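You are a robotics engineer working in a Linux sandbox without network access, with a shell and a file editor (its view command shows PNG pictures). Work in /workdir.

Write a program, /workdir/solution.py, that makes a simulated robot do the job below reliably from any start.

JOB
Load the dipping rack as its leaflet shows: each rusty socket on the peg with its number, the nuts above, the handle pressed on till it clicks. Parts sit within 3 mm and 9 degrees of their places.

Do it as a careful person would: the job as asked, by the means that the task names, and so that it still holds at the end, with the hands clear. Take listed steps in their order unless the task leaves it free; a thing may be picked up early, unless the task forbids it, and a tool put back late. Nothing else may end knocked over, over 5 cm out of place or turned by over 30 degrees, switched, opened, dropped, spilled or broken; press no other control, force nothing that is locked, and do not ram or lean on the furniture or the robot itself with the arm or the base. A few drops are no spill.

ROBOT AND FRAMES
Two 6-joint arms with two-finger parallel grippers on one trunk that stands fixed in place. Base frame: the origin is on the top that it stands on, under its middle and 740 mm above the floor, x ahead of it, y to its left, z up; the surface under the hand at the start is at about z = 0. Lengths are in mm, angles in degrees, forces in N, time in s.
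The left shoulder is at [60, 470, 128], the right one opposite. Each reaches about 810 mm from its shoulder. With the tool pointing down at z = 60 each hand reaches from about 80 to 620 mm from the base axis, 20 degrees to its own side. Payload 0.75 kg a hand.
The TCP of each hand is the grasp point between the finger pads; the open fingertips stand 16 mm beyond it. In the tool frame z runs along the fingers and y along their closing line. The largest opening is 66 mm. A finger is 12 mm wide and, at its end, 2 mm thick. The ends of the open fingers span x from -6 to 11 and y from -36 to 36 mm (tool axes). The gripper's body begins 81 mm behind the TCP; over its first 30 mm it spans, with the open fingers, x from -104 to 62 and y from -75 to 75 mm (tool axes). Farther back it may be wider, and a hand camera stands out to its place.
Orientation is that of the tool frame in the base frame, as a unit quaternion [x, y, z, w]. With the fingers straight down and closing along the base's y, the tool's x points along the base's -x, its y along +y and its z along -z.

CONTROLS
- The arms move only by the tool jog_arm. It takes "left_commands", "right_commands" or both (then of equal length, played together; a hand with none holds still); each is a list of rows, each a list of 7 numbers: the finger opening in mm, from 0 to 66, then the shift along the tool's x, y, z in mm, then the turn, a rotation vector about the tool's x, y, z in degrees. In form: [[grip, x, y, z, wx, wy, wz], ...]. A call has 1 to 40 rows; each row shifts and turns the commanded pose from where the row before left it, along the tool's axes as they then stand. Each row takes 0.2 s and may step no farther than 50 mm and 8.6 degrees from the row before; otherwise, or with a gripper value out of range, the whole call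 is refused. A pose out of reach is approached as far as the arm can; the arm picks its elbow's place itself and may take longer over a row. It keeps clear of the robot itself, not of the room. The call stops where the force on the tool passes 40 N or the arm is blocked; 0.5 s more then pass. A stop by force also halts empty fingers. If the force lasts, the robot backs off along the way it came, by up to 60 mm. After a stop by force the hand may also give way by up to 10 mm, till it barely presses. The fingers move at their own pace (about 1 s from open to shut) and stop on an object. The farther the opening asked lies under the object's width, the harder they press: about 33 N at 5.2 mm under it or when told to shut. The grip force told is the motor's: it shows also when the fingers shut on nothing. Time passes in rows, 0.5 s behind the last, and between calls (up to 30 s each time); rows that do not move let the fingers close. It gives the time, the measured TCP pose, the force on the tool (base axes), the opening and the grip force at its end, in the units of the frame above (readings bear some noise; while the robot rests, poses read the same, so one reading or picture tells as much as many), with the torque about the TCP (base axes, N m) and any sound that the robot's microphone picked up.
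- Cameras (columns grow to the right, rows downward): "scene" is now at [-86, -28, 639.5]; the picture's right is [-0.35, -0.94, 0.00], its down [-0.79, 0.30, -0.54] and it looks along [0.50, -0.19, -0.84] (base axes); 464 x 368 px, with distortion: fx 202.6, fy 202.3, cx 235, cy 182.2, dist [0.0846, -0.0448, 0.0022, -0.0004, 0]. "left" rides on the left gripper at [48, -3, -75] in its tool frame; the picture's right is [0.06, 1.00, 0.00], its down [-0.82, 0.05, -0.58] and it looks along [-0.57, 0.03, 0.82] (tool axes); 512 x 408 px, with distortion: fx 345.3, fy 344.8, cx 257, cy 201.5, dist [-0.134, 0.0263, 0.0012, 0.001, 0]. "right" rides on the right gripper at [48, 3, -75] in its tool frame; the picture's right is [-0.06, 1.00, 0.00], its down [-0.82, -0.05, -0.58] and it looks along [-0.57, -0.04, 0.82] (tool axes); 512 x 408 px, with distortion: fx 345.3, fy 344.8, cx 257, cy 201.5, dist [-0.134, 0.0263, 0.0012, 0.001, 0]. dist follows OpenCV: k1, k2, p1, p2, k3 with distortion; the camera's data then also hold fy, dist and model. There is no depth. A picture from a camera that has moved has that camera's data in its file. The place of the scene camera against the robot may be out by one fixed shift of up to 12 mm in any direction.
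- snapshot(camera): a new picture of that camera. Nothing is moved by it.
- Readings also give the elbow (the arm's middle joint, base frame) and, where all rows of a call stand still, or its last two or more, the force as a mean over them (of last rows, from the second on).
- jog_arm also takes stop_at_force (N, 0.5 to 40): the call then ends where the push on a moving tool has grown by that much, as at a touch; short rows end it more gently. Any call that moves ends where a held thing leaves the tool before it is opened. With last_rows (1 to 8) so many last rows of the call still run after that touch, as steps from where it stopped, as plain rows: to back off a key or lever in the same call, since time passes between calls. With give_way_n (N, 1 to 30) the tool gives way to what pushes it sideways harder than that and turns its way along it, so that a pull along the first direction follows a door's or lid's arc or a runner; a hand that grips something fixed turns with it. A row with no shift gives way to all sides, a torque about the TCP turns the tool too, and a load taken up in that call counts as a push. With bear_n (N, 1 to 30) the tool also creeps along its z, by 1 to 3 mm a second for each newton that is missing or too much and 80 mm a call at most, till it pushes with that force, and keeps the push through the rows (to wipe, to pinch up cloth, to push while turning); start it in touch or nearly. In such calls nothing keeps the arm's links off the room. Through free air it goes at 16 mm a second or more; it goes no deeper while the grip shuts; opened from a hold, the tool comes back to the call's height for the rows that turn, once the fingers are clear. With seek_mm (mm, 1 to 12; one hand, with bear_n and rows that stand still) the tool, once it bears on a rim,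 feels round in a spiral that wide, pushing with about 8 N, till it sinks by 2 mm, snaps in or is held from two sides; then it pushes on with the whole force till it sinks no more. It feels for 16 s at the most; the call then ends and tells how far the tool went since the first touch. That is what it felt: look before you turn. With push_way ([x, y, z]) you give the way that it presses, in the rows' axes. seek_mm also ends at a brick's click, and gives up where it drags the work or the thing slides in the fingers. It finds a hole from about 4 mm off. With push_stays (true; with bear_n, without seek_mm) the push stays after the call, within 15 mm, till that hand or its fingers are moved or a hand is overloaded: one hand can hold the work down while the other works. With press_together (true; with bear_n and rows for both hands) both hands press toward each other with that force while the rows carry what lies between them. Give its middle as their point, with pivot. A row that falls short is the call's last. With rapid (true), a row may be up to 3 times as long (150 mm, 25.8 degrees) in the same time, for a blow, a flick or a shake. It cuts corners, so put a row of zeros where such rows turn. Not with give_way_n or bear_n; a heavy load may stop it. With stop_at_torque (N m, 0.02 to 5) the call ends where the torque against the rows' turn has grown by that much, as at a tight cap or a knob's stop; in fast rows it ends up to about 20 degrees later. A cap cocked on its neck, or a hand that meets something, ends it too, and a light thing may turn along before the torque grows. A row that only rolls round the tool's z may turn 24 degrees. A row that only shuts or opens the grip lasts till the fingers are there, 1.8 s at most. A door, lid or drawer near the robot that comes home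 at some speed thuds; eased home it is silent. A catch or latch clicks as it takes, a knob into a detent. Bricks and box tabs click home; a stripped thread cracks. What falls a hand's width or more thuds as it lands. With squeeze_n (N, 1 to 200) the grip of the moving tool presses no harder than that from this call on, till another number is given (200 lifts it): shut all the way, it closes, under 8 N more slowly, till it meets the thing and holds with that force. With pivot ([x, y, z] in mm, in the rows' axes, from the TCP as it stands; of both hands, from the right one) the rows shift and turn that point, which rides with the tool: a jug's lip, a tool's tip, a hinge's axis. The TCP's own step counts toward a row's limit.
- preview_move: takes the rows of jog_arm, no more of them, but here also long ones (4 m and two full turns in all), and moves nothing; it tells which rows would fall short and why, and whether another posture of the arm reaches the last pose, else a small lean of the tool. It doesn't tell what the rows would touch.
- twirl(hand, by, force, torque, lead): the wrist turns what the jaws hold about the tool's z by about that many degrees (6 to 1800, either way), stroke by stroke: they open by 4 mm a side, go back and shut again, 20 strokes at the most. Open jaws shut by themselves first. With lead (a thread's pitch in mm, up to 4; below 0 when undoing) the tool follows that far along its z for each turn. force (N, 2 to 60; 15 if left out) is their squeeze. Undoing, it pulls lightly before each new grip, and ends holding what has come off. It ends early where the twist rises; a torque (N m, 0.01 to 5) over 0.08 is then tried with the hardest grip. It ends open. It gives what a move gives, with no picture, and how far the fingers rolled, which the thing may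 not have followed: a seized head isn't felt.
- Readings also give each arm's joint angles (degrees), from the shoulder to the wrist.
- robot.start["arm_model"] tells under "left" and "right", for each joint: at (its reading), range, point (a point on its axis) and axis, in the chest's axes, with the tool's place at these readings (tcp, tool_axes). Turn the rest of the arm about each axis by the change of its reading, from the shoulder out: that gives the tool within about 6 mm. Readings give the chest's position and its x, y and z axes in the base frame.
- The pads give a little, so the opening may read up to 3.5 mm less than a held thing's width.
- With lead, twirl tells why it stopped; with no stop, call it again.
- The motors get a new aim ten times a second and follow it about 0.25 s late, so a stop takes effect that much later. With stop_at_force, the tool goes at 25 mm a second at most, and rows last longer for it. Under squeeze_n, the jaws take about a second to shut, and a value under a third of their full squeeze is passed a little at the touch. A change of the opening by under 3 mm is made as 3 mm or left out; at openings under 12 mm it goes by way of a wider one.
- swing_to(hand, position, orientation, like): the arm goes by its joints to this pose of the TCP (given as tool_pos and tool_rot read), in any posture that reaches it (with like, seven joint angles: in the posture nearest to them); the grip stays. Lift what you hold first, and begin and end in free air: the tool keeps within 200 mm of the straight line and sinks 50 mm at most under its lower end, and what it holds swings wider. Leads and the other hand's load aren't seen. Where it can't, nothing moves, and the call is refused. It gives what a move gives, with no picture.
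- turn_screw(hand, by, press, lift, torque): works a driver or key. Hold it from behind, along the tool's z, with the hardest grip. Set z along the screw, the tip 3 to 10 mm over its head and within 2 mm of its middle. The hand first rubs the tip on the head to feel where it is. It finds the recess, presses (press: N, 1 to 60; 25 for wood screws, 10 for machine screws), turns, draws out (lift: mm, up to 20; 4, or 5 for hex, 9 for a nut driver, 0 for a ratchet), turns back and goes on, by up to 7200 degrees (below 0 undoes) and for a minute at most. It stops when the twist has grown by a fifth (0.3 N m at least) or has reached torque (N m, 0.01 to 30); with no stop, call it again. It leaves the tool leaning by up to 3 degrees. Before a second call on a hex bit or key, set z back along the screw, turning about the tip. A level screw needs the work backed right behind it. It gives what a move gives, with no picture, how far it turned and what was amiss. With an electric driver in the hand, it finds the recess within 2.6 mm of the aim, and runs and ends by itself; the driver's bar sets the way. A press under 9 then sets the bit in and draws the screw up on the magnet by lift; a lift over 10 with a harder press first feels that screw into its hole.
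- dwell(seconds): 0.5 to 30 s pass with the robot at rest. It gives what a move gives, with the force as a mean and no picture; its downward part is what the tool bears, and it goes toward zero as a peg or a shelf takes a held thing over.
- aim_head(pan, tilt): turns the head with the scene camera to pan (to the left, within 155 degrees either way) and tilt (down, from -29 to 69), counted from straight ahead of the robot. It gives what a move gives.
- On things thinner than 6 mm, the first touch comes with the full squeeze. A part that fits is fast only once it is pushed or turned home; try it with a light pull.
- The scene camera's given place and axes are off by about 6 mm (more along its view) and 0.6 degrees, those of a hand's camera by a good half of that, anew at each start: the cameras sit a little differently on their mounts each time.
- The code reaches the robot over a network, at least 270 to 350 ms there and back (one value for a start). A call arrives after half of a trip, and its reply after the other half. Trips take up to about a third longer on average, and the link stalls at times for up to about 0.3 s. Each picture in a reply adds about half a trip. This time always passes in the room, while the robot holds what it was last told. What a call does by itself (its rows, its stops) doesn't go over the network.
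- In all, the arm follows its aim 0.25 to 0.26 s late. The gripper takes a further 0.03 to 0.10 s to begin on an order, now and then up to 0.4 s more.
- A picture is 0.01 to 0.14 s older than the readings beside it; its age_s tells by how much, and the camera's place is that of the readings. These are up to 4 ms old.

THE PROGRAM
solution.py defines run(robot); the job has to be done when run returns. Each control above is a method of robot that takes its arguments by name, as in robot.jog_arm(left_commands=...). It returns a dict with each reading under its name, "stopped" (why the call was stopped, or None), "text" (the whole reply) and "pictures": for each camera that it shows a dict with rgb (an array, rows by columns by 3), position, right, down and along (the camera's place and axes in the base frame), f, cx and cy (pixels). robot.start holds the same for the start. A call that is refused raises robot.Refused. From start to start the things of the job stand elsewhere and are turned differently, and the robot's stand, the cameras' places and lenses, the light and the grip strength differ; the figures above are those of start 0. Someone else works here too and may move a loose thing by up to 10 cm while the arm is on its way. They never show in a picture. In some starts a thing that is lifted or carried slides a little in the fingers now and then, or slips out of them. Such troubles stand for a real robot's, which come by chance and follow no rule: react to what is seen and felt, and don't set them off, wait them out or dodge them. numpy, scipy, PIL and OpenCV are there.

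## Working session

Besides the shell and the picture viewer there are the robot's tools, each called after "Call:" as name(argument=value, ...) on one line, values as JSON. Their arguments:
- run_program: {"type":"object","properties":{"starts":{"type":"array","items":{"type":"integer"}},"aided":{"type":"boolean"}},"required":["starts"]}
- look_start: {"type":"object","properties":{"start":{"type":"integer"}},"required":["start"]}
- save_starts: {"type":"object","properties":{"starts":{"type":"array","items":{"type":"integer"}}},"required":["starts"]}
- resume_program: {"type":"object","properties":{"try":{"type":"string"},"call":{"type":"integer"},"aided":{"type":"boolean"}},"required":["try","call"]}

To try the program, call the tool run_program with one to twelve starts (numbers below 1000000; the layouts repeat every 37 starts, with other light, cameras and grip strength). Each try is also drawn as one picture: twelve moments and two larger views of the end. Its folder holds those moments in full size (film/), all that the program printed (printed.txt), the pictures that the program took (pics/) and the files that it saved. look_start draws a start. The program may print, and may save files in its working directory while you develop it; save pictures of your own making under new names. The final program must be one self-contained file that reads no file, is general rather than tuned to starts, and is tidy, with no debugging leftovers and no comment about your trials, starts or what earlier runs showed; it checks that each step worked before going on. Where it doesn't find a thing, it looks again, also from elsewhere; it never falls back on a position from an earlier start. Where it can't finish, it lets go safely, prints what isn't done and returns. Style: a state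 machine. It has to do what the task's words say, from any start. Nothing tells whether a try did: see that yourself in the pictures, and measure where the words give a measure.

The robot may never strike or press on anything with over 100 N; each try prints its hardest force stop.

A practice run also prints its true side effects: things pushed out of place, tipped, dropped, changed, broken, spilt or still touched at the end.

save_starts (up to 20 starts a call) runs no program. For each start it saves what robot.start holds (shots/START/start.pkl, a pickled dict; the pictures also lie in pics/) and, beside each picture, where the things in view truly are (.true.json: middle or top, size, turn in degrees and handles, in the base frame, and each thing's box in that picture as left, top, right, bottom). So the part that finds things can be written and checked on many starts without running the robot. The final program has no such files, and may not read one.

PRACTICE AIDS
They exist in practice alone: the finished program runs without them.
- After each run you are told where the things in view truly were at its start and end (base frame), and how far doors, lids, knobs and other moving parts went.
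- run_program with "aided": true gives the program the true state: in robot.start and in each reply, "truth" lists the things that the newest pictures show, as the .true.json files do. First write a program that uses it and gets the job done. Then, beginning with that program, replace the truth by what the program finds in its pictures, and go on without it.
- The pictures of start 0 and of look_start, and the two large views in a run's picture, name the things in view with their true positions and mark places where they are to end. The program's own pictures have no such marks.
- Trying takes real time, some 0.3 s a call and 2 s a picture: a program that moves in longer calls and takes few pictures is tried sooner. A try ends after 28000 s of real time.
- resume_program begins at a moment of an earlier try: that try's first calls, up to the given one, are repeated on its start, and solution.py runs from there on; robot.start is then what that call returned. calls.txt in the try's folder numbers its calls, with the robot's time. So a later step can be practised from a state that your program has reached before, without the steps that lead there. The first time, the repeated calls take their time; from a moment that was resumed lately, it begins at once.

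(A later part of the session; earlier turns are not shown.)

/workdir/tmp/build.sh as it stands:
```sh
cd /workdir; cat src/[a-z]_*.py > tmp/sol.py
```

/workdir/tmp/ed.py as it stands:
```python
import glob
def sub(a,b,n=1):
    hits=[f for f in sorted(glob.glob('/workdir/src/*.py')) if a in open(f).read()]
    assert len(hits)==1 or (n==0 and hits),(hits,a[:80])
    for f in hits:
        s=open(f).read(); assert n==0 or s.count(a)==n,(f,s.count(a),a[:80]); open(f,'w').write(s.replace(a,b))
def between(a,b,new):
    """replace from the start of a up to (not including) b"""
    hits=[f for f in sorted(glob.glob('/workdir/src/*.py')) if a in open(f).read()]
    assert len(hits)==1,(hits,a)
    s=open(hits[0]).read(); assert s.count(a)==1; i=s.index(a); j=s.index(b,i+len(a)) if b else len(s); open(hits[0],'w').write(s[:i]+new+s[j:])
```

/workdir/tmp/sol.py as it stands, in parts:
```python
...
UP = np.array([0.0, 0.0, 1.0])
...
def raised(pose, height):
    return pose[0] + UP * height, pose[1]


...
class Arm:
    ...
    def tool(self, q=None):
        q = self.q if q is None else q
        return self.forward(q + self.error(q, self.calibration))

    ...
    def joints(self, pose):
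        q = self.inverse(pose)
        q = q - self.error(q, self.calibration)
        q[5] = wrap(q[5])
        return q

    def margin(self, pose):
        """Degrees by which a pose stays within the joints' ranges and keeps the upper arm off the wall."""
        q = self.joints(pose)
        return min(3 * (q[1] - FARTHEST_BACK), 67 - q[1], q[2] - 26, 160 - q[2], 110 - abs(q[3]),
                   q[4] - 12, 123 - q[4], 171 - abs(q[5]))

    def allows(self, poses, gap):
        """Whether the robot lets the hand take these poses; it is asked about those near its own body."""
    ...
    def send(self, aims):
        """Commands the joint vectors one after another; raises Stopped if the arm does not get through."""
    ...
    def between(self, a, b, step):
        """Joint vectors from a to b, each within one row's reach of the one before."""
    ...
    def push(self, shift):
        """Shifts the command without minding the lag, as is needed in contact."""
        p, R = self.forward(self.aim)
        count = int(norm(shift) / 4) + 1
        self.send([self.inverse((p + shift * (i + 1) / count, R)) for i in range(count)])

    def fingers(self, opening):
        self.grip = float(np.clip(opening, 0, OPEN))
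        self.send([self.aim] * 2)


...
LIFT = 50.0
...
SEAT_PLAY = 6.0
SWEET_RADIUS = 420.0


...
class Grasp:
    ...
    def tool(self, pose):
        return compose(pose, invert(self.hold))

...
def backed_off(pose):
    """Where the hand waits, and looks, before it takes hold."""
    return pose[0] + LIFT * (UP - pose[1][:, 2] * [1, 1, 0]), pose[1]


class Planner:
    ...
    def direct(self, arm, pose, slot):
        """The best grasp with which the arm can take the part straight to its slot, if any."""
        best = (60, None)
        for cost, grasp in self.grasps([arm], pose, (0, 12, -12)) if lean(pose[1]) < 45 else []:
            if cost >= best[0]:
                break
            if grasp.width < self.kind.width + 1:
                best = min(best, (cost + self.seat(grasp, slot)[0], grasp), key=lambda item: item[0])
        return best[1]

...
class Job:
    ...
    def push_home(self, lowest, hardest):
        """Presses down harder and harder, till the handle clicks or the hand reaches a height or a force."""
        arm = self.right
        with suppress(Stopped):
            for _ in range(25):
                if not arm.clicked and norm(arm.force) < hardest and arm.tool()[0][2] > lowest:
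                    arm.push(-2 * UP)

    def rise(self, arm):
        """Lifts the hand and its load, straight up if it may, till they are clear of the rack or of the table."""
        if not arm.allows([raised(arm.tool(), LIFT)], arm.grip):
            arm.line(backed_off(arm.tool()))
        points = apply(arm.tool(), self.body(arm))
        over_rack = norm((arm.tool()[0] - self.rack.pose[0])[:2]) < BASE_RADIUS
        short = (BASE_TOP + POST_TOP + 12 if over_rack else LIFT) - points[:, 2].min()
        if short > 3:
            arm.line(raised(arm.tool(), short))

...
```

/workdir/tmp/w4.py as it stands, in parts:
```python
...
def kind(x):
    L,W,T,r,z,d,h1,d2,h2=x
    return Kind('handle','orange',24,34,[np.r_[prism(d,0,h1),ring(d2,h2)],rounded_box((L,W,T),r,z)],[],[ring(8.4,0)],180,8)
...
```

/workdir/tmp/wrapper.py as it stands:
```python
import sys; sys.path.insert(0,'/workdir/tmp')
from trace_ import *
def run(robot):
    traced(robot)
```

```bash
cd /workdir/tmp; cat > e4.py <<'E'
from ed import *
sub('''    def fingers(self, opening):''','''    def ease(self):
        """Takes the push off, leaving the hand where it is."""
        self.send(self.between(self.aim, self.q, 6))

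    def fingers(self, opening):''')
sub('''                    arm.push(-2 * UP)
''','''                    arm.push(-2 * UP)
            arm.ease()
''')
sub('''        if not arm.allows([raised(arm.tool(), LIFT)], arm.grip):
''','''        above = raised(arm.tool(), LIFT)
        if above[0][2] < 2 * LIFT and arm.margin(above) < 0 or not arm.allows([above], arm.grip):
''')
sub('''            if grasp.width < self.kind.width + 1:
''','''            if grasp.width < self.kind.width + 1 and arm.joints(backed_off(grasp.tool(pose)))[2] > STEADY_ELBOW:
''')
sub('''SWEET_RADIUS = 420.0
''','''SWEET_RADIUS, STEADY_ELBOW = 420.0, 38.0
''')
E
python e4.py; bash build.sh; python lint.py sol.py
cat a11.py | head -40; cat wrapper_drops.py
```

```text
from rp import *
exec(open('a7.py').read().split("G['robot']=rob")[0].split('import re')[1])
G['robot']=R(); RUN=sys.argv[1]
c=sorted(int(f.split('/')[-1][:-4]) for f in glob.glob(f'/workdir/runs/{RUN}/st/*.pkl'))[0]
job=load(RUN,c); b=job.bench; rack=job.rack; job.holding=False
rng=np.random.default_rng(c+int(RUN[-2:])); out=[]
for i,slot in enumerate(job.slots):
    kind=slot.kind; b.parts=[p for p in b.parts if p not in job.loose(kind)[:1]]; out=[]
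    for way in (['up','lie','down'] if kind.number else ['up'] if kind is DECK else ['up','lie']+['down']*(kind is HANDLE)) if i not in(9,10,11,12) else []:
      for k in range(int(sys.argv[2])):
        spots=b.free_spots(kind.radius+3); spots=spots[(spots[:,0]>40)&(spots[:,0]<540)&(norm(spots[:,None,:2]-OWN_AXES).min(1)>65)]
        place=spots[rng.integers(len(spots))]
        Rm=rz(rng.uniform(0,360))@{'up':np.eye(3),'lie':rx(103 if kind is HANDLE else 90),'down':rx(180)}[way]
        job.part=part=Part(kind,rested(kind,Rm,place)); b.parts.append(part); t=time.process_time()
        try: s=job.plan(); s=s if s==job.pick else s(); ok='o'
        except Trouble: ok=f' X{way}{place[:2].round()} '
        t=time.process_time()-t
        b.parts.remove(part); out.append(ok+(f'({way} {t:.0f}s)' if t>8 else ''))
    if out: print(i,kind.name,''.join(out),flush=True)
    rack.load.append(Part(kind,slot.pose))
import sys; sys.path.insert(0,'/workdir/tmp')
from trace_ import *
def run(robot):
    n=startno(); rng=np.random.default_rng(n); G['cap']=3200; G['wall']=4200
    slots=[s for s in range(16) if rng.random()<(.15 if s==7 else .5 if s in(0,15) else .3)]
    traced(robot,drops={s:int(rng.integers(7,30)) for s in slots})
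```

```bash
cd /workdir/tmp; (for r in 035_start112 035_start117; do timeout 270 python a11.py $r 3 | tr '\n' ';'; echo; done > o1.txt &  for r in 035_start113 035_start116; do timeout 270 python a11.py $r 3 | tr '\n' ';'; echo; done > o2.txt; wait); cat o1.txt o2.txt
```

```text
0 tube oooooo;1 socket 24 ooooooooo;2 socket 22 ooooooooo;3 socket 19 ooooooooo;4 socket 17 ooooooooo;5 socket 14 ooooooooo;6 socket 12 ooooooooo;7 deck ooo;8 nut oooooo;13 nut oooooo;14 collar oooo Xlie[ 120. -360.] o;15 handle ooo Xlie[ 180. -360.] ooooo;
0 tube oooooo;1 socket 24 ooooooooo;2 socket 22 ooooooooo;3 socket 19 ooooooooo;4 socket 17 ooooooooo;5 socket 14 ooooooooo;6 socket 12 ooooooooo;7 deck ooo;8 nut oooooo;13 nut oooooo;14 collar oooooo;15 handle ooooooooo;
0 tube oooo Xlie[  80. -360.] o;1 socket 24 ooooooooo;2 socket 22 ooooooooo;3 socket 19 ooooooooo;4 socket 17 ooooooooo;5 socket 14 ooo Xlie[ 520. -320.] ooooo;6 socket 12 ooooooooo;7 deck ooo;8 nut oooooo;13 nut oooooo;14 collar oooooo;15 handle ooooooooo;
0 tube oooooo;1 socket 24 ooooooooo;2 socket 22 ooooooooo;3 socket 19 ooooooooo;4 socket 17 ooooooooo;5 socket 14 ooooooooo;6 socket 12 ooooooooo;7 deck ooo;8 nut oooooo;13 nut oooooo;14 collar oooooo;15 handle ooooooooo;
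```

```bash
cd /workdir; cp tmp/wrapper.py solution.py
```

```text
(no output)
```

Call:
run_program(starts=[121,122,123,124,125,126,127,128,129,130,131,132])

```text
start 121: the program ran to its end; ended at 1438 s after 999 calls; force stops 0; side effects: none; picture: runs/036_start121/film.png
truly, at the start (base frame, mm): rusty size twelve socket middle [160.0, 229.0, 13.0], turned -15.0 degrees; rusty size fourteen socket middle [363.0, 13.0, 14.0], turned -114.0 degrees; rusty size seventeen socket middle [317.0, 94.0, 15.0], turned -59.0 degrees; rusty size nineteen socket middle [407.0, 72.0, 16.0], turned -178.0 degrees; rusty size twenty-two socket middle [460.0, 175.0, 17.0], turned -116.0 degrees; rusty size twenty-four socket middle [213.0, 159.0, 18.0], turned -26.0 degrees; long grey tube middle [341.0, 154.0, 22.0], turned 41.0 degrees; blue peg deck middle [463.0, -399.0, 13.0], turned -126.0 degrees; big rusty nut middle [307.0, -318.0, 7.0], turned 9.0 degrees; big rusty nut middle [165.0, -253.0, 7.0], turned -7.0 degrees; big rusty nut middle [236.0, -357.0, 7.0], turned 60.0 degrees; big rusty nut middle [319.0, -380.0, 7.0], turned -136.0 degrees; big rusty nut middle [186.0, -74.0, 7.0], turned 86.0 degrees; big rusty nut middle [407.0, -260.0, 7.0], turned 78.0 degrees; short black collar middle [254.0, 78.0, 7.0], turned 152.0 degrees; orange lifting handle middle [457.0, -102.0, 12.0], turned 145.0 degrees
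truly, at the end (base frame, mm): rusty size twelve socket middle [320.0, -52.0, 24.0], turned -88.0 degrees; rusty size fourteen socket middle [279.0, -76.0, 25.0], turned 150.0 degrees; rusty size seventeen socket middle [279.0, -124.0, 26.0], turned -149.0 degrees; rusty size nineteen socket middle [320.0, -147.0, 27.0], turned 90.0 degrees; rusty size twenty-two socket middle [361.0, -124.0, 28.0], turned -30.0 degrees; blue peg deck middle [320.0, -100.0, 68.0], turned -90.0 degrees; big rusty nut middle [279.0, -124.0, 67.0], turned 29.0 degrees; big rusty nut middle [278.0, -76.0, 67.0], turned 31.0 degrees; big rusty nut middle [320.0, -147.0, 67.0], turned 151.0 degrees; big rusty nut middle [361.0, -75.0, 67.0], turned -151.0 degrees; big rusty nut middle [319.0, -52.0, 67.0], turned -29.0 degrees; short black collar middle [320.0, -100.0, 87.0], turned 130.0 degrees; orange lifting handle middle [320.0, -100.0, 111.0], turned -89.0 degrees; grey middle plate middle [405.0, 371.0, 16.0], turned -90.0 degrees; short silver collar middle [343.0, 440.0, 6.0], turned -90.0 degrees; wing nut middle [265.0, 359.0, 9.0], turned -90.0 degrees

start 122: the program ran to its end; ended at 1254 s after 824 calls; force stops 0; side effects: none; picture: runs/036_start122/film.png
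truly, at the start (base frame, mm): rusty size twelve socket middle [320.0, 164.0, 13.0], turned -148.0 degrees; rusty size fourteen socket middle [389.0, 27.0, 14.0], turned -68.0 degrees; rusty size seventeen socket middle [430.0, 101.0, 15.0], turned -48.0 degrees; rusty size nineteen socket middle [424.0, -81.0, 16.0], turned -63.0 degrees; rusty size twenty-two socket middle [251.0, 130.0, 17.0], turned 18.0 degrees; rusty size twenty-four socket middle [331.0, 73.0, 18.0], turned -77.0 degrees; long grey tube middle [383.0, -331.0, 22.0], turned -77.0 degrees; blue peg deck middle [482.0, -497.0, 13.0], turned -163.0 degrees; big rusty nut middle [248.0, -401.0, 7.0], turned 173.0 degrees; big rusty nut middle [297.0, -436.0, 7.0], turned -155.0 degrees; big rusty nut middle [143.0, -264.0, 7.0], turned -58.0 degrees; big rusty nut middle [314.0, -48.0, 7.0], turned -9.0 degrees; big rusty nut middle [480.0, -332.0, 7.0], turned -101.0 degrees; big rusty nut middle [204.0, -333.0, 7.0], turned 170.0 degrees; short black collar middle [198.0, -166.0, 7.0], turned 32.0 degrees; orange lifting handle middle [80.0, -111.0, 12.0], turned -158.0 degrees
truly, at the end (base frame, mm): rusty size twelve socket middle [320.0, -151.0, 24.0], turned 90.0 degrees; rusty size fourteen socket middle [279.0, -176.0, 25.0], turned 150.0 degrees; rusty size seventeen socket middle [279.0, -223.0, 26.0], turned -150.0 degrees; rusty size nineteen socket middle [320.0, -248.0, 27.0], turned -91.0 degrees; rusty size twenty-two socket middle [361.0, -224.0, 28.0], turned -30.0 degrees; long grey tube middle [320.0, -200.0, 33.0], turned -80.0 degrees; blue peg deck middle [320.0, -200.0, 68.0], turned -90.0 degrees; big rusty nut middle [320.0, -247.0, 67.0], turned -90.0 degrees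; big rusty nut middle [361.0, -224.0, 67.0], turned -151.0 degrees; big rusty nut middle [279.0, -175.0, 67.0], turned 91.0 degrees; big rusty nut middle [362.0, -176.0, 67.0], turned 90.0 degrees; big rusty nut middle [279.0, -223.0, 67.0], turned -31.0 degrees; big rusty nut middle [320.0, -151.0, 67.0], turned 90.0 degrees; short black collar middle [320.0, -200.0, 87.0], turned 18.0 degrees; orange lifting handle middle [320.0, -200.0, 111.0], turned 90.0 degrees; short silver collar middle [343.0, 395.0, 6.0], turned -90.0 degrees

start 123: the program ran to its end; ended at 1332 s after 966 calls; force stops 0; side effects: none; picture: runs/036_start123/film.png
truly, at the start (base frame, mm): rusty size twelve socket middle [360.0, 172.0, 13.0], turned -50.0 degrees; rusty size fourteen socket middle [136.0, -210.0, 14.0], turned 142.0 degrees; rusty size seventeen socket middle [379.0, 90.0, 15.0], turned 70.0 degrees; rusty size nineteen socket middle [297.0, 150.0, 16.0], turned -174.0 degrees; rusty size twenty-two socket middle [179.0, -7.0, 17.0], turned -118.0 degrees; rusty size twenty-four socket middle [490.0, 180.0, 18.0], turned -81.0 degrees; long grey tube middle [153.0, -65.0, 22.0], turned -54.0 degrees; blue peg deck middle [360.0, -304.0, 13.0], turned -93.0 degrees; big rusty nut middle [187.0, -155.0, 7.0], turned 110.0 degrees; big rusty nut middle [502.0, -430.0, 7.0], turned 70.0 degrees; big rusty nut middle [190.0, -418.0, 7.0], turned 81.0 degrees; big rusty nut middle [434.0, -129.0, 7.0], turned 165.0 degrees; big rusty nut middle [223.0, -246.0, 7.0], turned 62.0 degrees; big rusty nut middle [472.0, -194.0, 7.0], turned -50.0 degrees; short black collar middle [323.0, 225.0, 7.0], turned 19.0 degrees; orange lifting handle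 middle [476.0, -1.0, 12.0], turned -28.0 degrees
truly, at the end (base frame, mm): rusty size twelve socket middle [320.0, -52.0, 24.0], turned 90.0 degrees; rusty size fourteen socket middle [278.0, -75.0, 25.0], turned -30.0 degrees; rusty size nineteen socket middle [320.0, -148.0, 27.0], turned 90.0 degrees; rusty size twenty-two socket middle [362.0, -123.0, 28.0], turned -30.0 degrees; blue peg deck middle [320.0, -100.0, 68.0], turned -90.0 degrees; big rusty nut middle [320.0, -52.0, 67.0], turned -30.0 degrees; big rusty nut middle [321.0, -147.0, 67.0], turned 151.0 degrees; big rusty nut middle [278.0, -76.0, 67.0], turned 30.0 degrees; big rusty nut middle [278.0, -124.0, 67.0], turned -30.0 degrees; short black collar middle [320.0, -99.0, 87.0], turned -42.0 degrees; orange lifting handle middle [320.0, -100.0, 111.0], turned -90.0 degrees; grey middle plate middle [405.0, 371.0, 16.0], turned -90.0 degrees; short silver collar middle [343.0, 440.0, 6.0], turned -90.0 degrees; wing nut middle [265.0, 359.0, 9.0], turned -90.0 degrees; wing nut middle [265.0, 427.0, 9.0], turned -90.0 degrees; batten rest middle [450.0, 383.0, 7.0], turned -90.0 degrees

start 124: the program ran to its end; ended at 1349 s after 1009 calls; force stops 0; side effects: none; picture: runs/036_start124/film.png
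truly, at the start (base frame, mm): rusty size twelve socket middle [159.0, 166.0, 13.0], turned -123.0 degrees; rusty size fourteen socket middle [151.0, 84.0, 14.0], turned 45.0 degrees; rusty size seventeen socket middle [371.0, 92.0, 15.0], turned 106.0 degrees; rusty size nineteen socket middle [138.0, -56.0, 16.0], turned 35.0 degrees; rusty size twenty-two socket middle [263.0, 194.0, 17.0], turned 138.0 degrees; rusty size twenty-four socket middle [111.0, 10.0, 18.0], turned 21.0 degrees; long grey tube middle [331.0, -17.0, 22.0], turned 127.0 degrees; blue peg deck middle [348.0, -321.0, 13.0], turned -85.0 degrees; big rusty nut middle [421.0, 34.0, 7.0], turned -29.0 degrees; big rusty nut middle [404.0, -471.0, 7.0], turned -41.0 degrees; big rusty nut middle [116.0, -337.0, 7.0], turned 157.0 degrees; big rusty nut middle [230.0, -339.0, 7.0], turned 42.0 degrees; big rusty nut middle [66.0, -215.0, 7.0], turned -95.0 degrees; big rusty nut middle [407.0, -75.0, 7.0], turned 59.0 degrees; short black collar middle [359.0, 34.0, 7.0], turned 10.0 degrees; orange lifting handle middle [90.0, -127.0, 12.0], turned -76.0 degrees
truly, at the end (base frame, mm): rusty size twelve socket middle [270.0, -102.0, 24.0], turned 89.0 degrees; rusty size fourteen socket middle [229.0, -126.0, 25.0], turned -30.0 degrees; rusty size nineteen socket middle [270.0, -198.0, 27.0], turned 90.0 degrees; rusty size twenty-two socket middle [312.0, -173.0, 28.0], turned 150.0 degrees; long grey tube middle [270.0, -150.0, 33.0], turned 128.0 degrees; blue peg deck middle [270.0, -150.0, 68.0], turned -30.0 degrees; big rusty nut middle [229.0, -174.0, 67.0], turned -29.0 degrees; big rusty nut middle [311.0, -174.0, 67.0], turned 149.0 degrees; big rusty nut middle [270.0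, -198.0, 67.0], turned -150.0 degrees; big rusty nut middle [269.0, -102.0, 67.0], turned 91.0 degrees; big rusty nut middle [228.0, -126.0, 67.0], turned 152.0 degrees; big rusty nut middle [311.0, -125.0, 67.0], turned -149.0 degrees; short black collar middle [270.0, -150.0, 87.0], turned 14.0 degrees; orange lifting handle middle [270.0, -150.0, 111.0], turned -90.0 degrees; grey middle plate middle [355.0, 321.0, 16.0], turned -90.0 degrees; short silver collar middle [293.0, 390.0, 6.0], turned -90.0 degrees

start 125: the program ran to its end; ended at 1505 s after 1109 calls; force stops 0; side effects: none; picture: runs/036_start125/film.png
truly, at the start (base frame, mm): rusty size twelve socket middle [192.0, 92.0, 13.0], turned 38.0 degrees; rusty size fourteen socket middle [168.0, 260.0, 14.0], turned 50.0 degrees; rusty size seventeen socket middle [217.0, 31.0, 15.0], turned -2.0 degrees; rusty size nineteen socket middle [389.0, 149.0, 16.0], turned 26.0 degrees; rusty size twenty-two socket middle [376.0, 49.0, 17.0], turned -61.0 degrees; rusty size twenty-four socket middle [251.0, 139.0, 18.0], turned -26.0 degrees; long grey tube middle [496.0, -45.0, 22.0], turned -10.0 degrees; blue peg deck middle [390.0, -321.0, 13.0], turned -97.0 degrees; big rusty nut middle [343.0, -464.0, 7.0], turned 136.0 degrees; big rusty nut middle [196.0, -85.0, 7.0], turned -12.0 degrees; big rusty nut middle [257.0, -248.0, 7.0], turned 115.0 degrees; big rusty nut middle [113.0, -348.0, 7.0], turned 9.0 degrees; big rusty nut middle [149.0, -265.0, 7.0], turned -8.0 degrees; big rusty nut middle [285.0, -305.0, 7.0], turned -5.0 degrees; short black collar middle [472.0, 29.0, 7.0], turned 78.0 degrees; orange lifting handle middle [135.0, -163.0, 12.0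], turned -136.0 degrees
truly, at the end (base frame, mm): rusty size fourteen socket middle [278.0, -76.0, 25.0], turned -30.0 degrees; rusty size seventeen socket middle [279.0, -123.0, 26.0], turned -150.0 degrees; rusty size nineteen socket middle [320.0, -148.0, 27.0], turned -90.0 degrees; rusty size twenty-two socket middle [361.0, -124.0, 28.0], turned -30.0 degrees; blue peg deck middle [320.0, -100.0, 68.0], turned -91.0 degrees; big rusty nut middle [361.0, -125.0, 67.0], turned -92.0 degrees; big rusty nut middle [362.0, -76.0, 67.0], turned 90.0 degrees; big rusty nut middle [320.0, -51.0, 67.0], turned 30.0 degrees; big rusty nut middle [319.0, -147.0, 67.0], turned 28.0 degrees; big rusty nut middle [278.0, -123.0, 67.0], turned -151.0 degrees; big rusty nut middle [278.0, -76.0, 67.0], turned -31.0 degrees; short black collar middle [320.0, -100.0, 87.0], turned 39.0 degrees; orange lifting handle middle [320.0, -100.0, 111.0], turned 90.0 degrees; grey middle plate middle [405.0, 371.0, 16.0], turned -90.0 degrees; short silver collar middle [343.0, 440.0, 6.0], turned -90.0 degrees; wing nut middle [265.0, 359.0, 9.0], turned -90.0 degrees

start 126: the program ran to its end; ended at 1532 s after 1041 calls; force stops 0; side effects: none; picture: runs/036_start126/film.png
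truly, at the start (base frame, mm): rusty size twelve socket middle [438.0, 151.0, 13.0], turned -104.0 degrees; rusty size fourteen socket middle [498.0, 59.0, 14.0], turned -89.0 degrees; rusty size seventeen socket middle [429.0, 69.0, 15.0], turned 134.0 degrees; rusty size nineteen socket middle [114.0, 154.0, 16.0], turned 60.0 degrees; rusty size twenty-two socket middle [477.0, 204.0, 17.0], turned -10.0 degrees; rusty size twenty-four socket middle [133.0, -59.0, 18.0], turned 157.0 degrees; long grey tube middle [492.0, -105.0, 22.0], turned -23.0 degrees; blue peg deck middle [410.0, -306.0, 13.0], turned -93.0 degrees; big rusty nut middle [134.0, -247.0, 7.0], turned -157.0 degrees; big rusty nut middle [293.0, -292.0, 7.0], turned -137.0 degrees; big rusty nut middle [304.0, -363.0, 7.0], turned -122.0 degrees; big rusty nut middle [137.0, 47.0, 7.0], turned 54.0 degrees; big rusty nut middle [454.0, -425.0, 7.0], turned 77.0 degrees; big rusty nut middle [179.0, -465.0, 7.0], turned 5.0 degrees; short black collar middle [293.0, 227.0, 7.0], turned 39.0 degrees; orange lifting handle middle [288.0, 102.0, 12.0], turned -154.0 degrees
truly, at the end (base frame, mm): rusty size twelve socket middle [320.0, -52.0, 24.0], turned 89.0 degrees; rusty size fourteen socket middle [279.0, -76.0, 25.0], turned 150.0 degrees; rusty size seventeen socket middle [279.0, -124.0, 26.0], turned 31.0 degrees; rusty size nineteen socket middle [320.0, -148.0, 27.0], turned 90.0 degrees; rusty size twenty-two socket middle [362.0, -124.0, 28.0], turned -30.0 degrees; blue peg deck middle [320.0, -100.0, 68.0], turned -89.0 degrees; big rusty nut middle [278.0, -76.0, 67.0], turned 32.0 degrees; big rusty nut middle [361.0, -75.0, 67.0], turned 32.0 degrees; big rusty nut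 middle [279.0, -124.0, 67.0], turned -89.0 degrees; big rusty nut middle [320.0, -52.0, 67.0], turned -89.0 degrees; big rusty nut middle [321.0, -148.0, 67.0], turned -149.0 degrees; short black collar middle [319.0, -100.0, 87.0], turned 27.0 degrees; orange lifting handle middle [320.0, -100.0, 111.0], turned 90.0 degrees; grey middle plate middle [405.0, 371.0, 16.0], turned -90.0 degrees; short silver collar middle [343.0, 440.0, 6.0], turned -90.0 degrees; wing nut middle [265.0, 359.0, 9.0], turned -90.0 degrees

start 127: the program ran to its end; ended at 1455 s after 1153 calls; force stops 0; side effects: none; picture: runs/036_start127/film.png
truly, at the start (base frame, mm): rusty size twelve socket middle [354.0, 93.0, 13.0], turned -117.0 degrees; rusty size fourteen socket middle [412.0, 142.0, 14.0], turned 30.0 degrees; rusty size seventeen socket middle [491.0, -1.0, 15.0], turned -116.0 degrees; rusty size nineteen socket middle [160.0, -50.0, 16.0], turned 154.0 degrees; rusty size twenty-two socket middle [281.0, 139.0, 17.0], turned -39.0 degrees; rusty size twenty-four socket middle [309.0, 27.0, 18.0], turned 6.0 degrees; long grey tube middle [444.0, -157.0, 22.0], turned 43.0 degrees; blue peg deck middle [496.0, -384.0, 13.0], turned 16.0 degrees; big rusty nut middle [359.0, -230.0, 7.0], turned -21.0 degrees; big rusty nut middle [182.0, -208.0, 7.0], turned -99.0 degrees; big rusty nut middle [209.0, -404.0, 7.0], turned 125.0 degrees; big rusty nut middle [48.0, -188.0, 7.0], turned -100.0 degrees; big rusty nut middle [154.0, -317.0, 7.0], turned 131.0 degrees; big rusty nut middle [445.0, -95.0, 7.0], turned 38.0 degrees; short black collar middle [468.0, 158.0, 7.0], turned -88.0 degrees; orange lifting handle middle [427.0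, 72.0, 12.0], turned -112.0 degrees
truly, at the end (base frame, mm): rusty size twelve socket middle [320.0, -52.0, 24.0], turned 90.0 degrees; rusty size fourteen socket middle [278.0, -76.0, 25.0], turned -30.0 degrees; rusty size seventeen socket middle [279.0, -123.0, 26.0], turned -150.0 degrees; rusty size nineteen socket middle [320.0, -148.0, 27.0], turned 90.0 degrees; rusty size twenty-two socket middle [362.0, -124.0, 28.0], turned -30.0 degrees; blue peg deck middle [320.0, -100.0, 68.0], turned 30.0 degrees; big rusty nut middle [320.0, -52.0, 67.0], turned -150.0 degrees; big rusty nut middle [279.0, -75.0, 67.0], turned -150.0 degrees; big rusty nut middle [361.0, -124.0, 67.0], turned -150.0 degrees; big rusty nut middle [319.0, -148.0, 67.0], turned -90.0 degrees; big rusty nut middle [278.0, -124.0, 67.0], turned 150.0 degrees; big rusty nut middle [361.0, -76.0, 67.0], turned -149.0 degrees; short black collar middle [320.0, -100.0, 87.0], turned -120.0 degrees; orange lifting handle middle [320.0, -100.0, 111.0], turned 91.0 degrees; grey middle plate middle [405.0, 370.0, 16.0], turned -90.0 degrees; short silver collar middle [343.0, 440.0, 6.0], turned -90.0 degrees

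start 128: the program ran to its end; ended at 1434 s after 1003 calls; force stops 0; side effects: none; picture: runs/036_start128/film.png
truly, at the start (base frame, mm): rusty size twelve socket middle [459.0, -22.0, 13.0], turned 89.0 degrees; rusty size fourteen socket middle [464.0, -161.0, 14.0], turned -138.0 degrees; rusty size seventeen socket middle [178.0, 123.0, 15.0], turned -4.0 degrees; rusty size nineteen socket middle [226.0, 68.0, 16.0], turned 150.0 degrees; rusty size twenty-two socket middle [284.0, 175.0, 17.0], turned 145.0 degrees; rusty size twenty-four socket middle [464.0, -82.0, 18.0], turned 35.0 degrees; long grey tube middle [352.0, 108.0, 22.0], turned -37.0 degrees; blue peg deck middle [442.0, -281.0, 13.0], turned -89.0 degrees; big rusty nut middle [145.0, -52.0, 7.0], turned 154.0 degrees; big rusty nut middle [117.0, -235.0, 7.0], turned 137.0 degrees; big rusty nut middle [306.0, -430.0, 7.0], turned 156.0 degrees; big rusty nut middle [197.0, -211.0, 7.0], turned 119.0 degrees; big rusty nut middle [450.0, -448.0, 7.0], turned -160.0 degrees; big rusty nut middle [167.0, -334.0, 7.0], turned -174.0 degrees; short black collar middle [398.0, 69.0, 7.0], turned -74.0 degrees; orange lifting handle middle [302.0, -327.0, 12.0], turned -69.0 degrees
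truly, at the end (base frame, mm): rusty size fourteen socket middle [279.0, -76.0, 25.0], turned 150.0 degrees; rusty size seventeen socket middle [279.0, -124.0, 26.0], turned -150.0 degrees; rusty size nineteen socket middle [320.0, -148.0, 27.0], turned 90.0 degrees; rusty size twenty-two socket middle [362.0, -124.0, 28.0], turned 150.0 degrees; blue peg deck middle [320.0, -100.0, 68.0], turned -31.0 degrees; big rusty nut middle [320.0, -51.0, 67.0], turned 30.0 degrees; big rusty nut middle [278.0, -76.0, 67.0], turned 29.0 degrees; big rusty nut middle [319.0, -148.0, 67.0], turned -91.0 degrees; big rusty nut middle [361.0, -77.0, 67.0], turned -151.0 degrees; big rusty nut middle [278.0, -124.0, 67.0], turned -150.0 degrees; short black collar middle [320.0, -100.0, 87.0], turned -159.0 degrees; orange lifting handle middle [320.0, -100.0, 111.0], turned -88.0 degrees; grey middle plate middle [405.0, 370.0, 16.0], turned -90.0 degrees; short silver collar middle [343.0, 440.0, 6.0], turned -90.0 degrees; wing nut middle [265.0, 359.0, 9.0], turned -90.0 degrees; wing nut middle [265.0, 427.0, 9.0], turned -90.0 degrees

start 129: the program ran to its end; ended at 1285 s after 940 calls; force stops 0; side effects: none; picture: runs/036_start129/film.png
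truly, at the start (base frame, mm): rusty size twelve socket middle [269.0, -231.0, 13.0], turned 112.0 degrees; rusty size fourteen socket middle [188.0, 239.0, 14.0], turned 96.0 degrees; rusty size seventeen socket middle [238.0, 242.0, 15.0], turned -65.0 degrees; rusty size nineteen socket middle [406.0, 34.0, 16.0], turned 60.0 degrees; rusty size twenty-two socket middle [117.0, -20.0, 17.0], turned -81.0 degrees; rusty size twenty-four socket middle [136.0, 77.0, 18.0], turned 117.0 degrees; long grey tube middle [423.0, 89.0, 22.0], turned 175.0 degrees; blue peg deck middle [371.0, -268.0, 13.0], turned -94.0 degrees; big rusty nut middle [109.0, -164.0, 7.0], turned 41.0 degrees; big rusty nut middle [458.0, -377.0, 7.0], turned 59.0 degrees; big rusty nut middle [73.0, -235.0, 7.0], turned -108.0 degrees; big rusty nut middle [411.0, -113.0, 7.0], turned 52.0 degrees; big rusty nut middle [233.0, -424.0, 7.0], turned -62.0 degrees; big rusty nut middle [218.0, -303.0, 7.0], turned -120.0 degrees; short black collar middle [210.0, 82.0, 7.0], turned 49.0 degrees; orange lifting handle middle [301.0, 138.0, 12.0], turned -172.0 degrees
truly, at the end (base frame, mm): rusty size twelve socket middle [270.0, -52.0, 24.0], turned 91.0 degrees; rusty size fourteen socket middle [228.0, -76.0, 25.0], turned -30.0 degrees; rusty size twenty-two socket middle [311.0, -124.0, 28.0], turned -31.0 degrees; rusty size twenty-four socket middle [311.0, -76.0, 29.0], turned -150.0 degrees; long grey tube middle [270.0, -100.0, 33.0], turned 140.0 degrees; blue peg deck middle [270.0, -100.0, 68.0], turned -89.0 degrees; big rusty nut middle [269.0, -52.0, 67.0], turned -88.0 degrees; big rusty nut middle [229.0, -124.0, 67.0], turned 91.0 degrees; big rusty nut middle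 [311.0, -74.0, 67.0], turned -148.0 degrees; big rusty nut middle [270.0, -147.0, 67.0], turned 30.0 degrees; big rusty nut middle [229.0, -76.0, 67.0], turned -30.0 degrees; short black collar middle [270.0, -100.0, 87.0], turned 12.0 degrees; orange lifting handle middle [270.0, -100.0, 111.0], turned -90.0 degrees; grey middle plate middle [355.0, 370.0, 16.0], turned -90.0 degrees; batten rest middle [400.0, 383.0, 7.0], turned -90.0 degrees; short silver collar middle [293.0, 440.0, 6.0], turned -90.0 degrees

start 130: the program ran to its end; ended at 1741 s after 1371 calls; force stops 0; side effects: none; picture: runs/036_start130/film.png
truly, at the start (base frame, mm): rusty size twelve socket middle [250.0, 75.0, 13.0], turned -28.0 degrees; rusty size fourteen socket middle [313.0, 255.0, 14.0], turned -155.0 degrees; rusty size seventeen socket middle [477.0, 170.0, 15.0], turned 34.0 degrees; rusty size nineteen socket middle [298.0, 146.0, 16.0], turned -13.0 degrees; rusty size twenty-two socket middle [416.0, 234.0, 17.0], turned 35.0 degrees; rusty size twenty-four socket middle [142.0, 232.0, 18.0], turned 152.0 degrees; long grey tube middle [197.0, -2.0, 22.0], turned 173.0 degrees; blue peg deck middle [422.0, -275.0, 13.0], turned -8.0 degrees; big rusty nut middle [455.0, -38.0, 7.0], turned -57.0 degrees; big rusty nut middle [130.0, -177.0, 7.0], turned 163.0 degrees; big rusty nut middle [251.0, 18.0, 7.0], turned 159.0 degrees; big rusty nut middle [239.0, -441.0, 7.0], turned -68.0 degrees; big rusty nut middle [133.0, -242.0, 7.0], turned -47.0 degrees; big rusty nut middle [252.0, -232.0, 7.0], turned -144.0 degrees; short black collar middle [498.0, 35.0, 7.0], turned 7.0 degrees; orange lifting handle middle [434.0, 107.0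, 12.0], turned 35.0 degrees
truly, at the end (base frame, mm): rusty size twelve socket middle [320.0, -52.0, 24.0], turned -90.0 degrees; rusty size fourteen socket middle [278.0, -76.0, 25.0], turned -30.0 degrees; rusty size nineteen socket middle [320.0, -148.0, 27.0], turned -89.0 degrees; rusty size twenty-two socket middle [362.0, -124.0, 28.0], turned 150.0 degrees; blue peg deck middle [320.0, -100.0, 68.0], turned 31.0 degrees; big rusty nut middle [319.0, -51.0, 67.0], turned 150.0 degrees; big rusty nut middle [278.0, -125.0, 67.0], turned 151.0 degrees; big rusty nut middle [361.0, -75.0, 67.0], turned -90.0 degrees; big rusty nut middle [320.0, -147.0, 67.0], turned -30.0 degrees; big rusty nut middle [278.0, -76.0, 67.0], turned 150.0 degrees; orange lifting handle middle [320.0, -100.0, 111.0], turned 92.0 degrees; grey middle plate middle [405.0, 370.0, 16.0], turned -90.0 degrees; short silver collar middle [343.0, 440.0, 6.0], turned -90.0 degrees; wing nut middle [265.0, 359.0, 9.0], turned -90.0 degrees; batten rest middle [450.0, 383.0, 7.0], turned -90.0 degrees; wing nut middle [265.0, 427.0, 9.0], turned -90.0 degrees

start 131: the program ran to its end; ended at 1306 s after 901 calls; force stops 0; side effects: none; picture: runs/036_start131/film.png
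truly, at the start (base frame, mm): rusty size twelve socket middle [427.0, -169.0, 13.0], turned -105.0 degrees; rusty size fourteen socket middle [237.0, 133.0, 14.0], turned 155.0 degrees; rusty size seventeen socket middle [338.0, 64.0, 15.0], turned 122.0 degrees; rusty size nineteen socket middle [291.0, 15.0, 16.0], turned -167.0 degrees; rusty size twenty-two socket middle [163.0, 178.0, 17.0], turned 43.0 degrees; rusty size twenty-four socket middle [260.0, 79.0, 18.0], turned 158.0 degrees; long grey tube middle [187.0, 64.0, 22.0], turned -57.0 degrees; blue peg deck middle [367.0, -328.0, 13.0], turned -104.0 degrees; big rusty nut middle [216.0, -274.0, 7.0], turned 73.0 degrees; big rusty nut middle [129.0, -214.0, 7.0], turned 82.0 degrees; big rusty nut middle [250.0, -454.0, 7.0], turned -144.0 degrees; big rusty nut middle [134.0, -346.0, 7.0], turned -12.0 degrees; big rusty nut middle [183.0, -350.0, 7.0], turned 77.0 degrees; big rusty nut middle [404.0, -477.0, 7.0], turned -172.0 degrees; short black collar middle [422.0, 4.0, 7.0], turned -33.0 degrees; orange lifting handle middle [354.0, -23.0, 12.0], turned 177.0 degrees
truly, at the end (base frame, mm): rusty size fourteen socket middle [229.0, -126.0, 25.0], turned -30.0 degrees; rusty size seventeen socket middle [228.0, -174.0, 26.0], turned 30.0 degrees; rusty size nineteen socket middle [270.0, -198.0, 27.0], turned -90.0 degrees; rusty size twenty-two socket middle [312.0, -174.0, 28.0], turned 150.0 degrees; long grey tube middle [270.0, -150.0, 33.0], turned -92.0 degrees; blue peg deck middle [270.0, -150.0, 68.0], turned -91.0 degrees; big rusty nut middle [312.0, -126.0, 67.0], turned -151.0 degrees; big rusty nut middle [271.0, -102.0, 67.0], turned -30.0 degrees; big rusty nut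 middle [270.0, -198.0, 67.0], turned -32.0 degrees; big rusty nut middle [228.0, -173.0, 67.0], turned -30.0 degrees; big rusty nut middle [229.0, -126.0, 67.0], turned 30.0 degrees; short black collar middle [270.0, -151.0, 87.0], turned 2.0 degrees; orange lifting handle middle [270.0, -150.0, 111.0], turned -90.0 degrees; grey middle plate middle [355.0, 321.0, 16.0], turned -90.0 degrees; short silver collar middle [293.0, 390.0, 6.0], turned -90.0 degrees; batten rest middle [400.0, 333.0, 7.0], turned -90.0 degrees

start 132: the program ran to its end; ended at 1416 s after 989 calls; force stops 0; side effects: none; picture: runs/036_start132/film.png
truly, at the start (base frame, mm): rusty size twelve socket middle [217.0, 72.0, 13.0], turned -14.0 degrees; rusty size fourteen socket middle [259.0, 55.0, 14.0], turned 22.0 degrees; rusty size seventeen socket middle [437.0, -47.0, 15.0], turned 48.0 degrees; rusty size nineteen socket middle [464.0, 132.0, 16.0], turned -102.0 degrees; rusty size twenty-two socket middle [166.0, -171.0, 17.0], turned 160.0 degrees; rusty size twenty-four socket middle [296.0, 270.0, 18.0], turned -122.0 degrees; long grey tube middle [367.0, 79.0, 22.0], turned -114.0 degrees; blue peg deck middle [327.0, -291.0, 13.0], turned 111.0 degrees; big rusty nut middle [109.0, -353.0, 7.0], turned -25.0 degrees; big rusty nut middle [319.0, -450.0, 7.0], turned -85.0 degrees; big rusty nut middle [264.0, -449.0, 7.0], turned 146.0 degrees; big rusty nut middle [193.0, -100.0, 7.0], turned -109.0 degrees; big rusty nut middle [444.0, -159.0, 7.0], turned -113.0 degrees; big rusty nut middle [109.0, -275.0, 7.0], turned 67.0 degrees; short black collar middle [111.0, -11.0, 7.0], turned 2.0 degrees; orange lifting handle middle [282.0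, 120.0, 12.0], turned 106.0 degrees
truly, at the end (base frame, mm): rusty size fourteen socket middle [278.0, -75.0, 25.0], turned -30.0 degrees; rusty size seventeen socket middle [278.0, -124.0, 26.0], turned 30.0 degrees; rusty size nineteen socket middle [320.0, -148.0, 27.0], turned -90.0 degrees; rusty size twenty-two socket middle [361.0, -124.0, 28.0], turned 150.0 degrees; blue peg deck middle [320.0, -100.0, 68.0], turned 150.0 degrees; big rusty nut middle [278.0, -123.0, 67.0], turned -31.0 degrees; big rusty nut middle [319.0, -148.0, 67.0], turned 32.0 degrees; big rusty nut middle [361.0, -124.0, 67.0], turned 89.0 degrees; big rusty nut middle [361.0, -76.0, 67.0], turned -28.0 degrees; big rusty nut middle [320.0, -52.0, 67.0], turned 150.0 degrees; big rusty nut middle [279.0, -75.0, 67.0], turned -31.0 degrees; short black collar middle [320.0, -100.0, 87.0], turned -83.0 degrees; orange lifting handle middle [320.0, -100.0, 111.0], turned 89.0 degrees; grey middle plate middle [405.0, 370.0, 16.0], turned -90.0 degrees; short silver collar middle [343.0, 440.0, 6.0], turned -90.0 degrees; wing nut middle [265.0, 359.0, 9.0], turned -90.0 degrees
```

```bash
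cd /workdir; ls; ls runs | tail -30; for d in runs/036_*; do echo == $d; ls $d | head -20 | tr '\n' ' '; echo; grep -E 'Setback|loaded|Not done|LEANT|Trace' $d/out.txt $d/printed.txt 2>/dev/null | cut -c1-220; done
```

```text
pics
runs
shots
solution.py
src
start0
tmp
033_start107
033_start108
033_start109
033_start110
033_start43
034_start0
035_start105
035_start110
035_start111
035_start112
035_start113
035_start114
035_start115
035_start116
035_start117
035_start118
035_start119
035_start120
036_start121
036_start122
036_start123
036_start124
036_start125
036_start126
036_start127
036_start128
036_start129
036_start130
036_start131
036_start132
== runs/036_start121
calls.txt code.py film film.png log.pkl out.txt pics printed.txt resume.json solution.py st 
runs/036_start121/out.txt:Setback: the socket 14 is not where it was
runs/036_start121/out.txt:The rack is loaded.
== runs/036_start122
calls.txt code.py film film.png log.pkl out.txt pics printed.txt resume.json solution.py st 
runs/036_start122/out.txt:The rack is loaded.
== runs/036_start123
calls.txt code.py film film.png log.pkl out.txt pics printed.txt resume.json solution.py st 
runs/036_start123/out.txt:The rack is loaded.
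== runs/036_start124
calls.txt code.py film film.png log.pkl out.txt pics printed.txt resume.json solution.py st 
runs/036_start124/out.txt:Setback: the socket 24 is not where it was
runs/036_start124/out.txt:Setback: the socket 24 is not where it was
runs/036_start124/out.txt:The rack is loaded.
== runs/036_start125
calls.txt code.py film film.png log.pkl out.txt pics printed.txt resume.json solution.py st 
runs/036_start125/out.txt:The rack is loaded.
== runs/036_start126
calls.txt code.py film film.png log.pkl out.txt pics printed.txt resume.json solution.py st 
runs/036_start126/out.txt:Setback: the handle is not where it was
runs/036_start126/out.txt:Setback: the handle is not where it was
runs/036_start126/out.txt:The rack is loaded.
== runs/036_start127
calls.txt code.py film film.png log.pkl out.txt pics printed.txt resume.json solution.py st 
runs/036_start127/out.txt:Setback: the right arm stopped: stopped in row 5 (right hand): the held thing left the tool; the commanded pose is now the measured one
runs/036_start127/out.txt:Setback: the socket 14 does not sit in its place
runs/036_start127/out.txt:The rack is loaded.
== runs/036_start128
calls.txt code.py film film.png log.pkl out.txt pics printed.txt resume.json solution.py st 
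runs/036_start128/out.txt:The rack is loaded.
== runs/036_start129
calls.txt code.py film film.png log.pkl out.txt pics printed.txt resume.json solution.py st 
runs/036_start129/out.txt:The rack is loaded.
== runs/036_start130
calls.txt code.py film film.png log.pkl out.txt pics printed.txt resume.json solution.py st 
runs/036_start130/out.txt:Setback: the socket 24 is not where it was
runs/036_start130/out.txt:Setback: the socket 24 is not where it was
runs/036_start130/out.txt:Setback: the right arm stopped: stopped in row 6 (right hand): the held thing left the tool; the commanded pose is now the measured one
runs/036_start130/out.txt:Setback: the socket 22 does not sit in its place
runs/036_start130/out.txt:The rack is loaded.
== runs/036_start131
calls.txt code.py film film.png log.pkl out.txt pics printed.txt resume.json solution.py st 
runs/036_start131/out.txt:The rack is loaded.
== runs/036_start132
calls.txt code.py film film.png log.pkl out.txt pics printed.txt resume.json solution.py st 
runs/036_start132/out.txt:The rack is loaded.
```

```bash
cd /workdir; bash tmp/build.sh; python tmp/lint.py tmp/sol.py; wc tmp/sol.py; cat tmp/wrapper.py
```

```text
 1980 10979 90698 tmp/sol.py
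import sys; sys.path.insert(0,'/workdir/tmp')
from trace_ import *
def run(robot):
    traced(robot)
```

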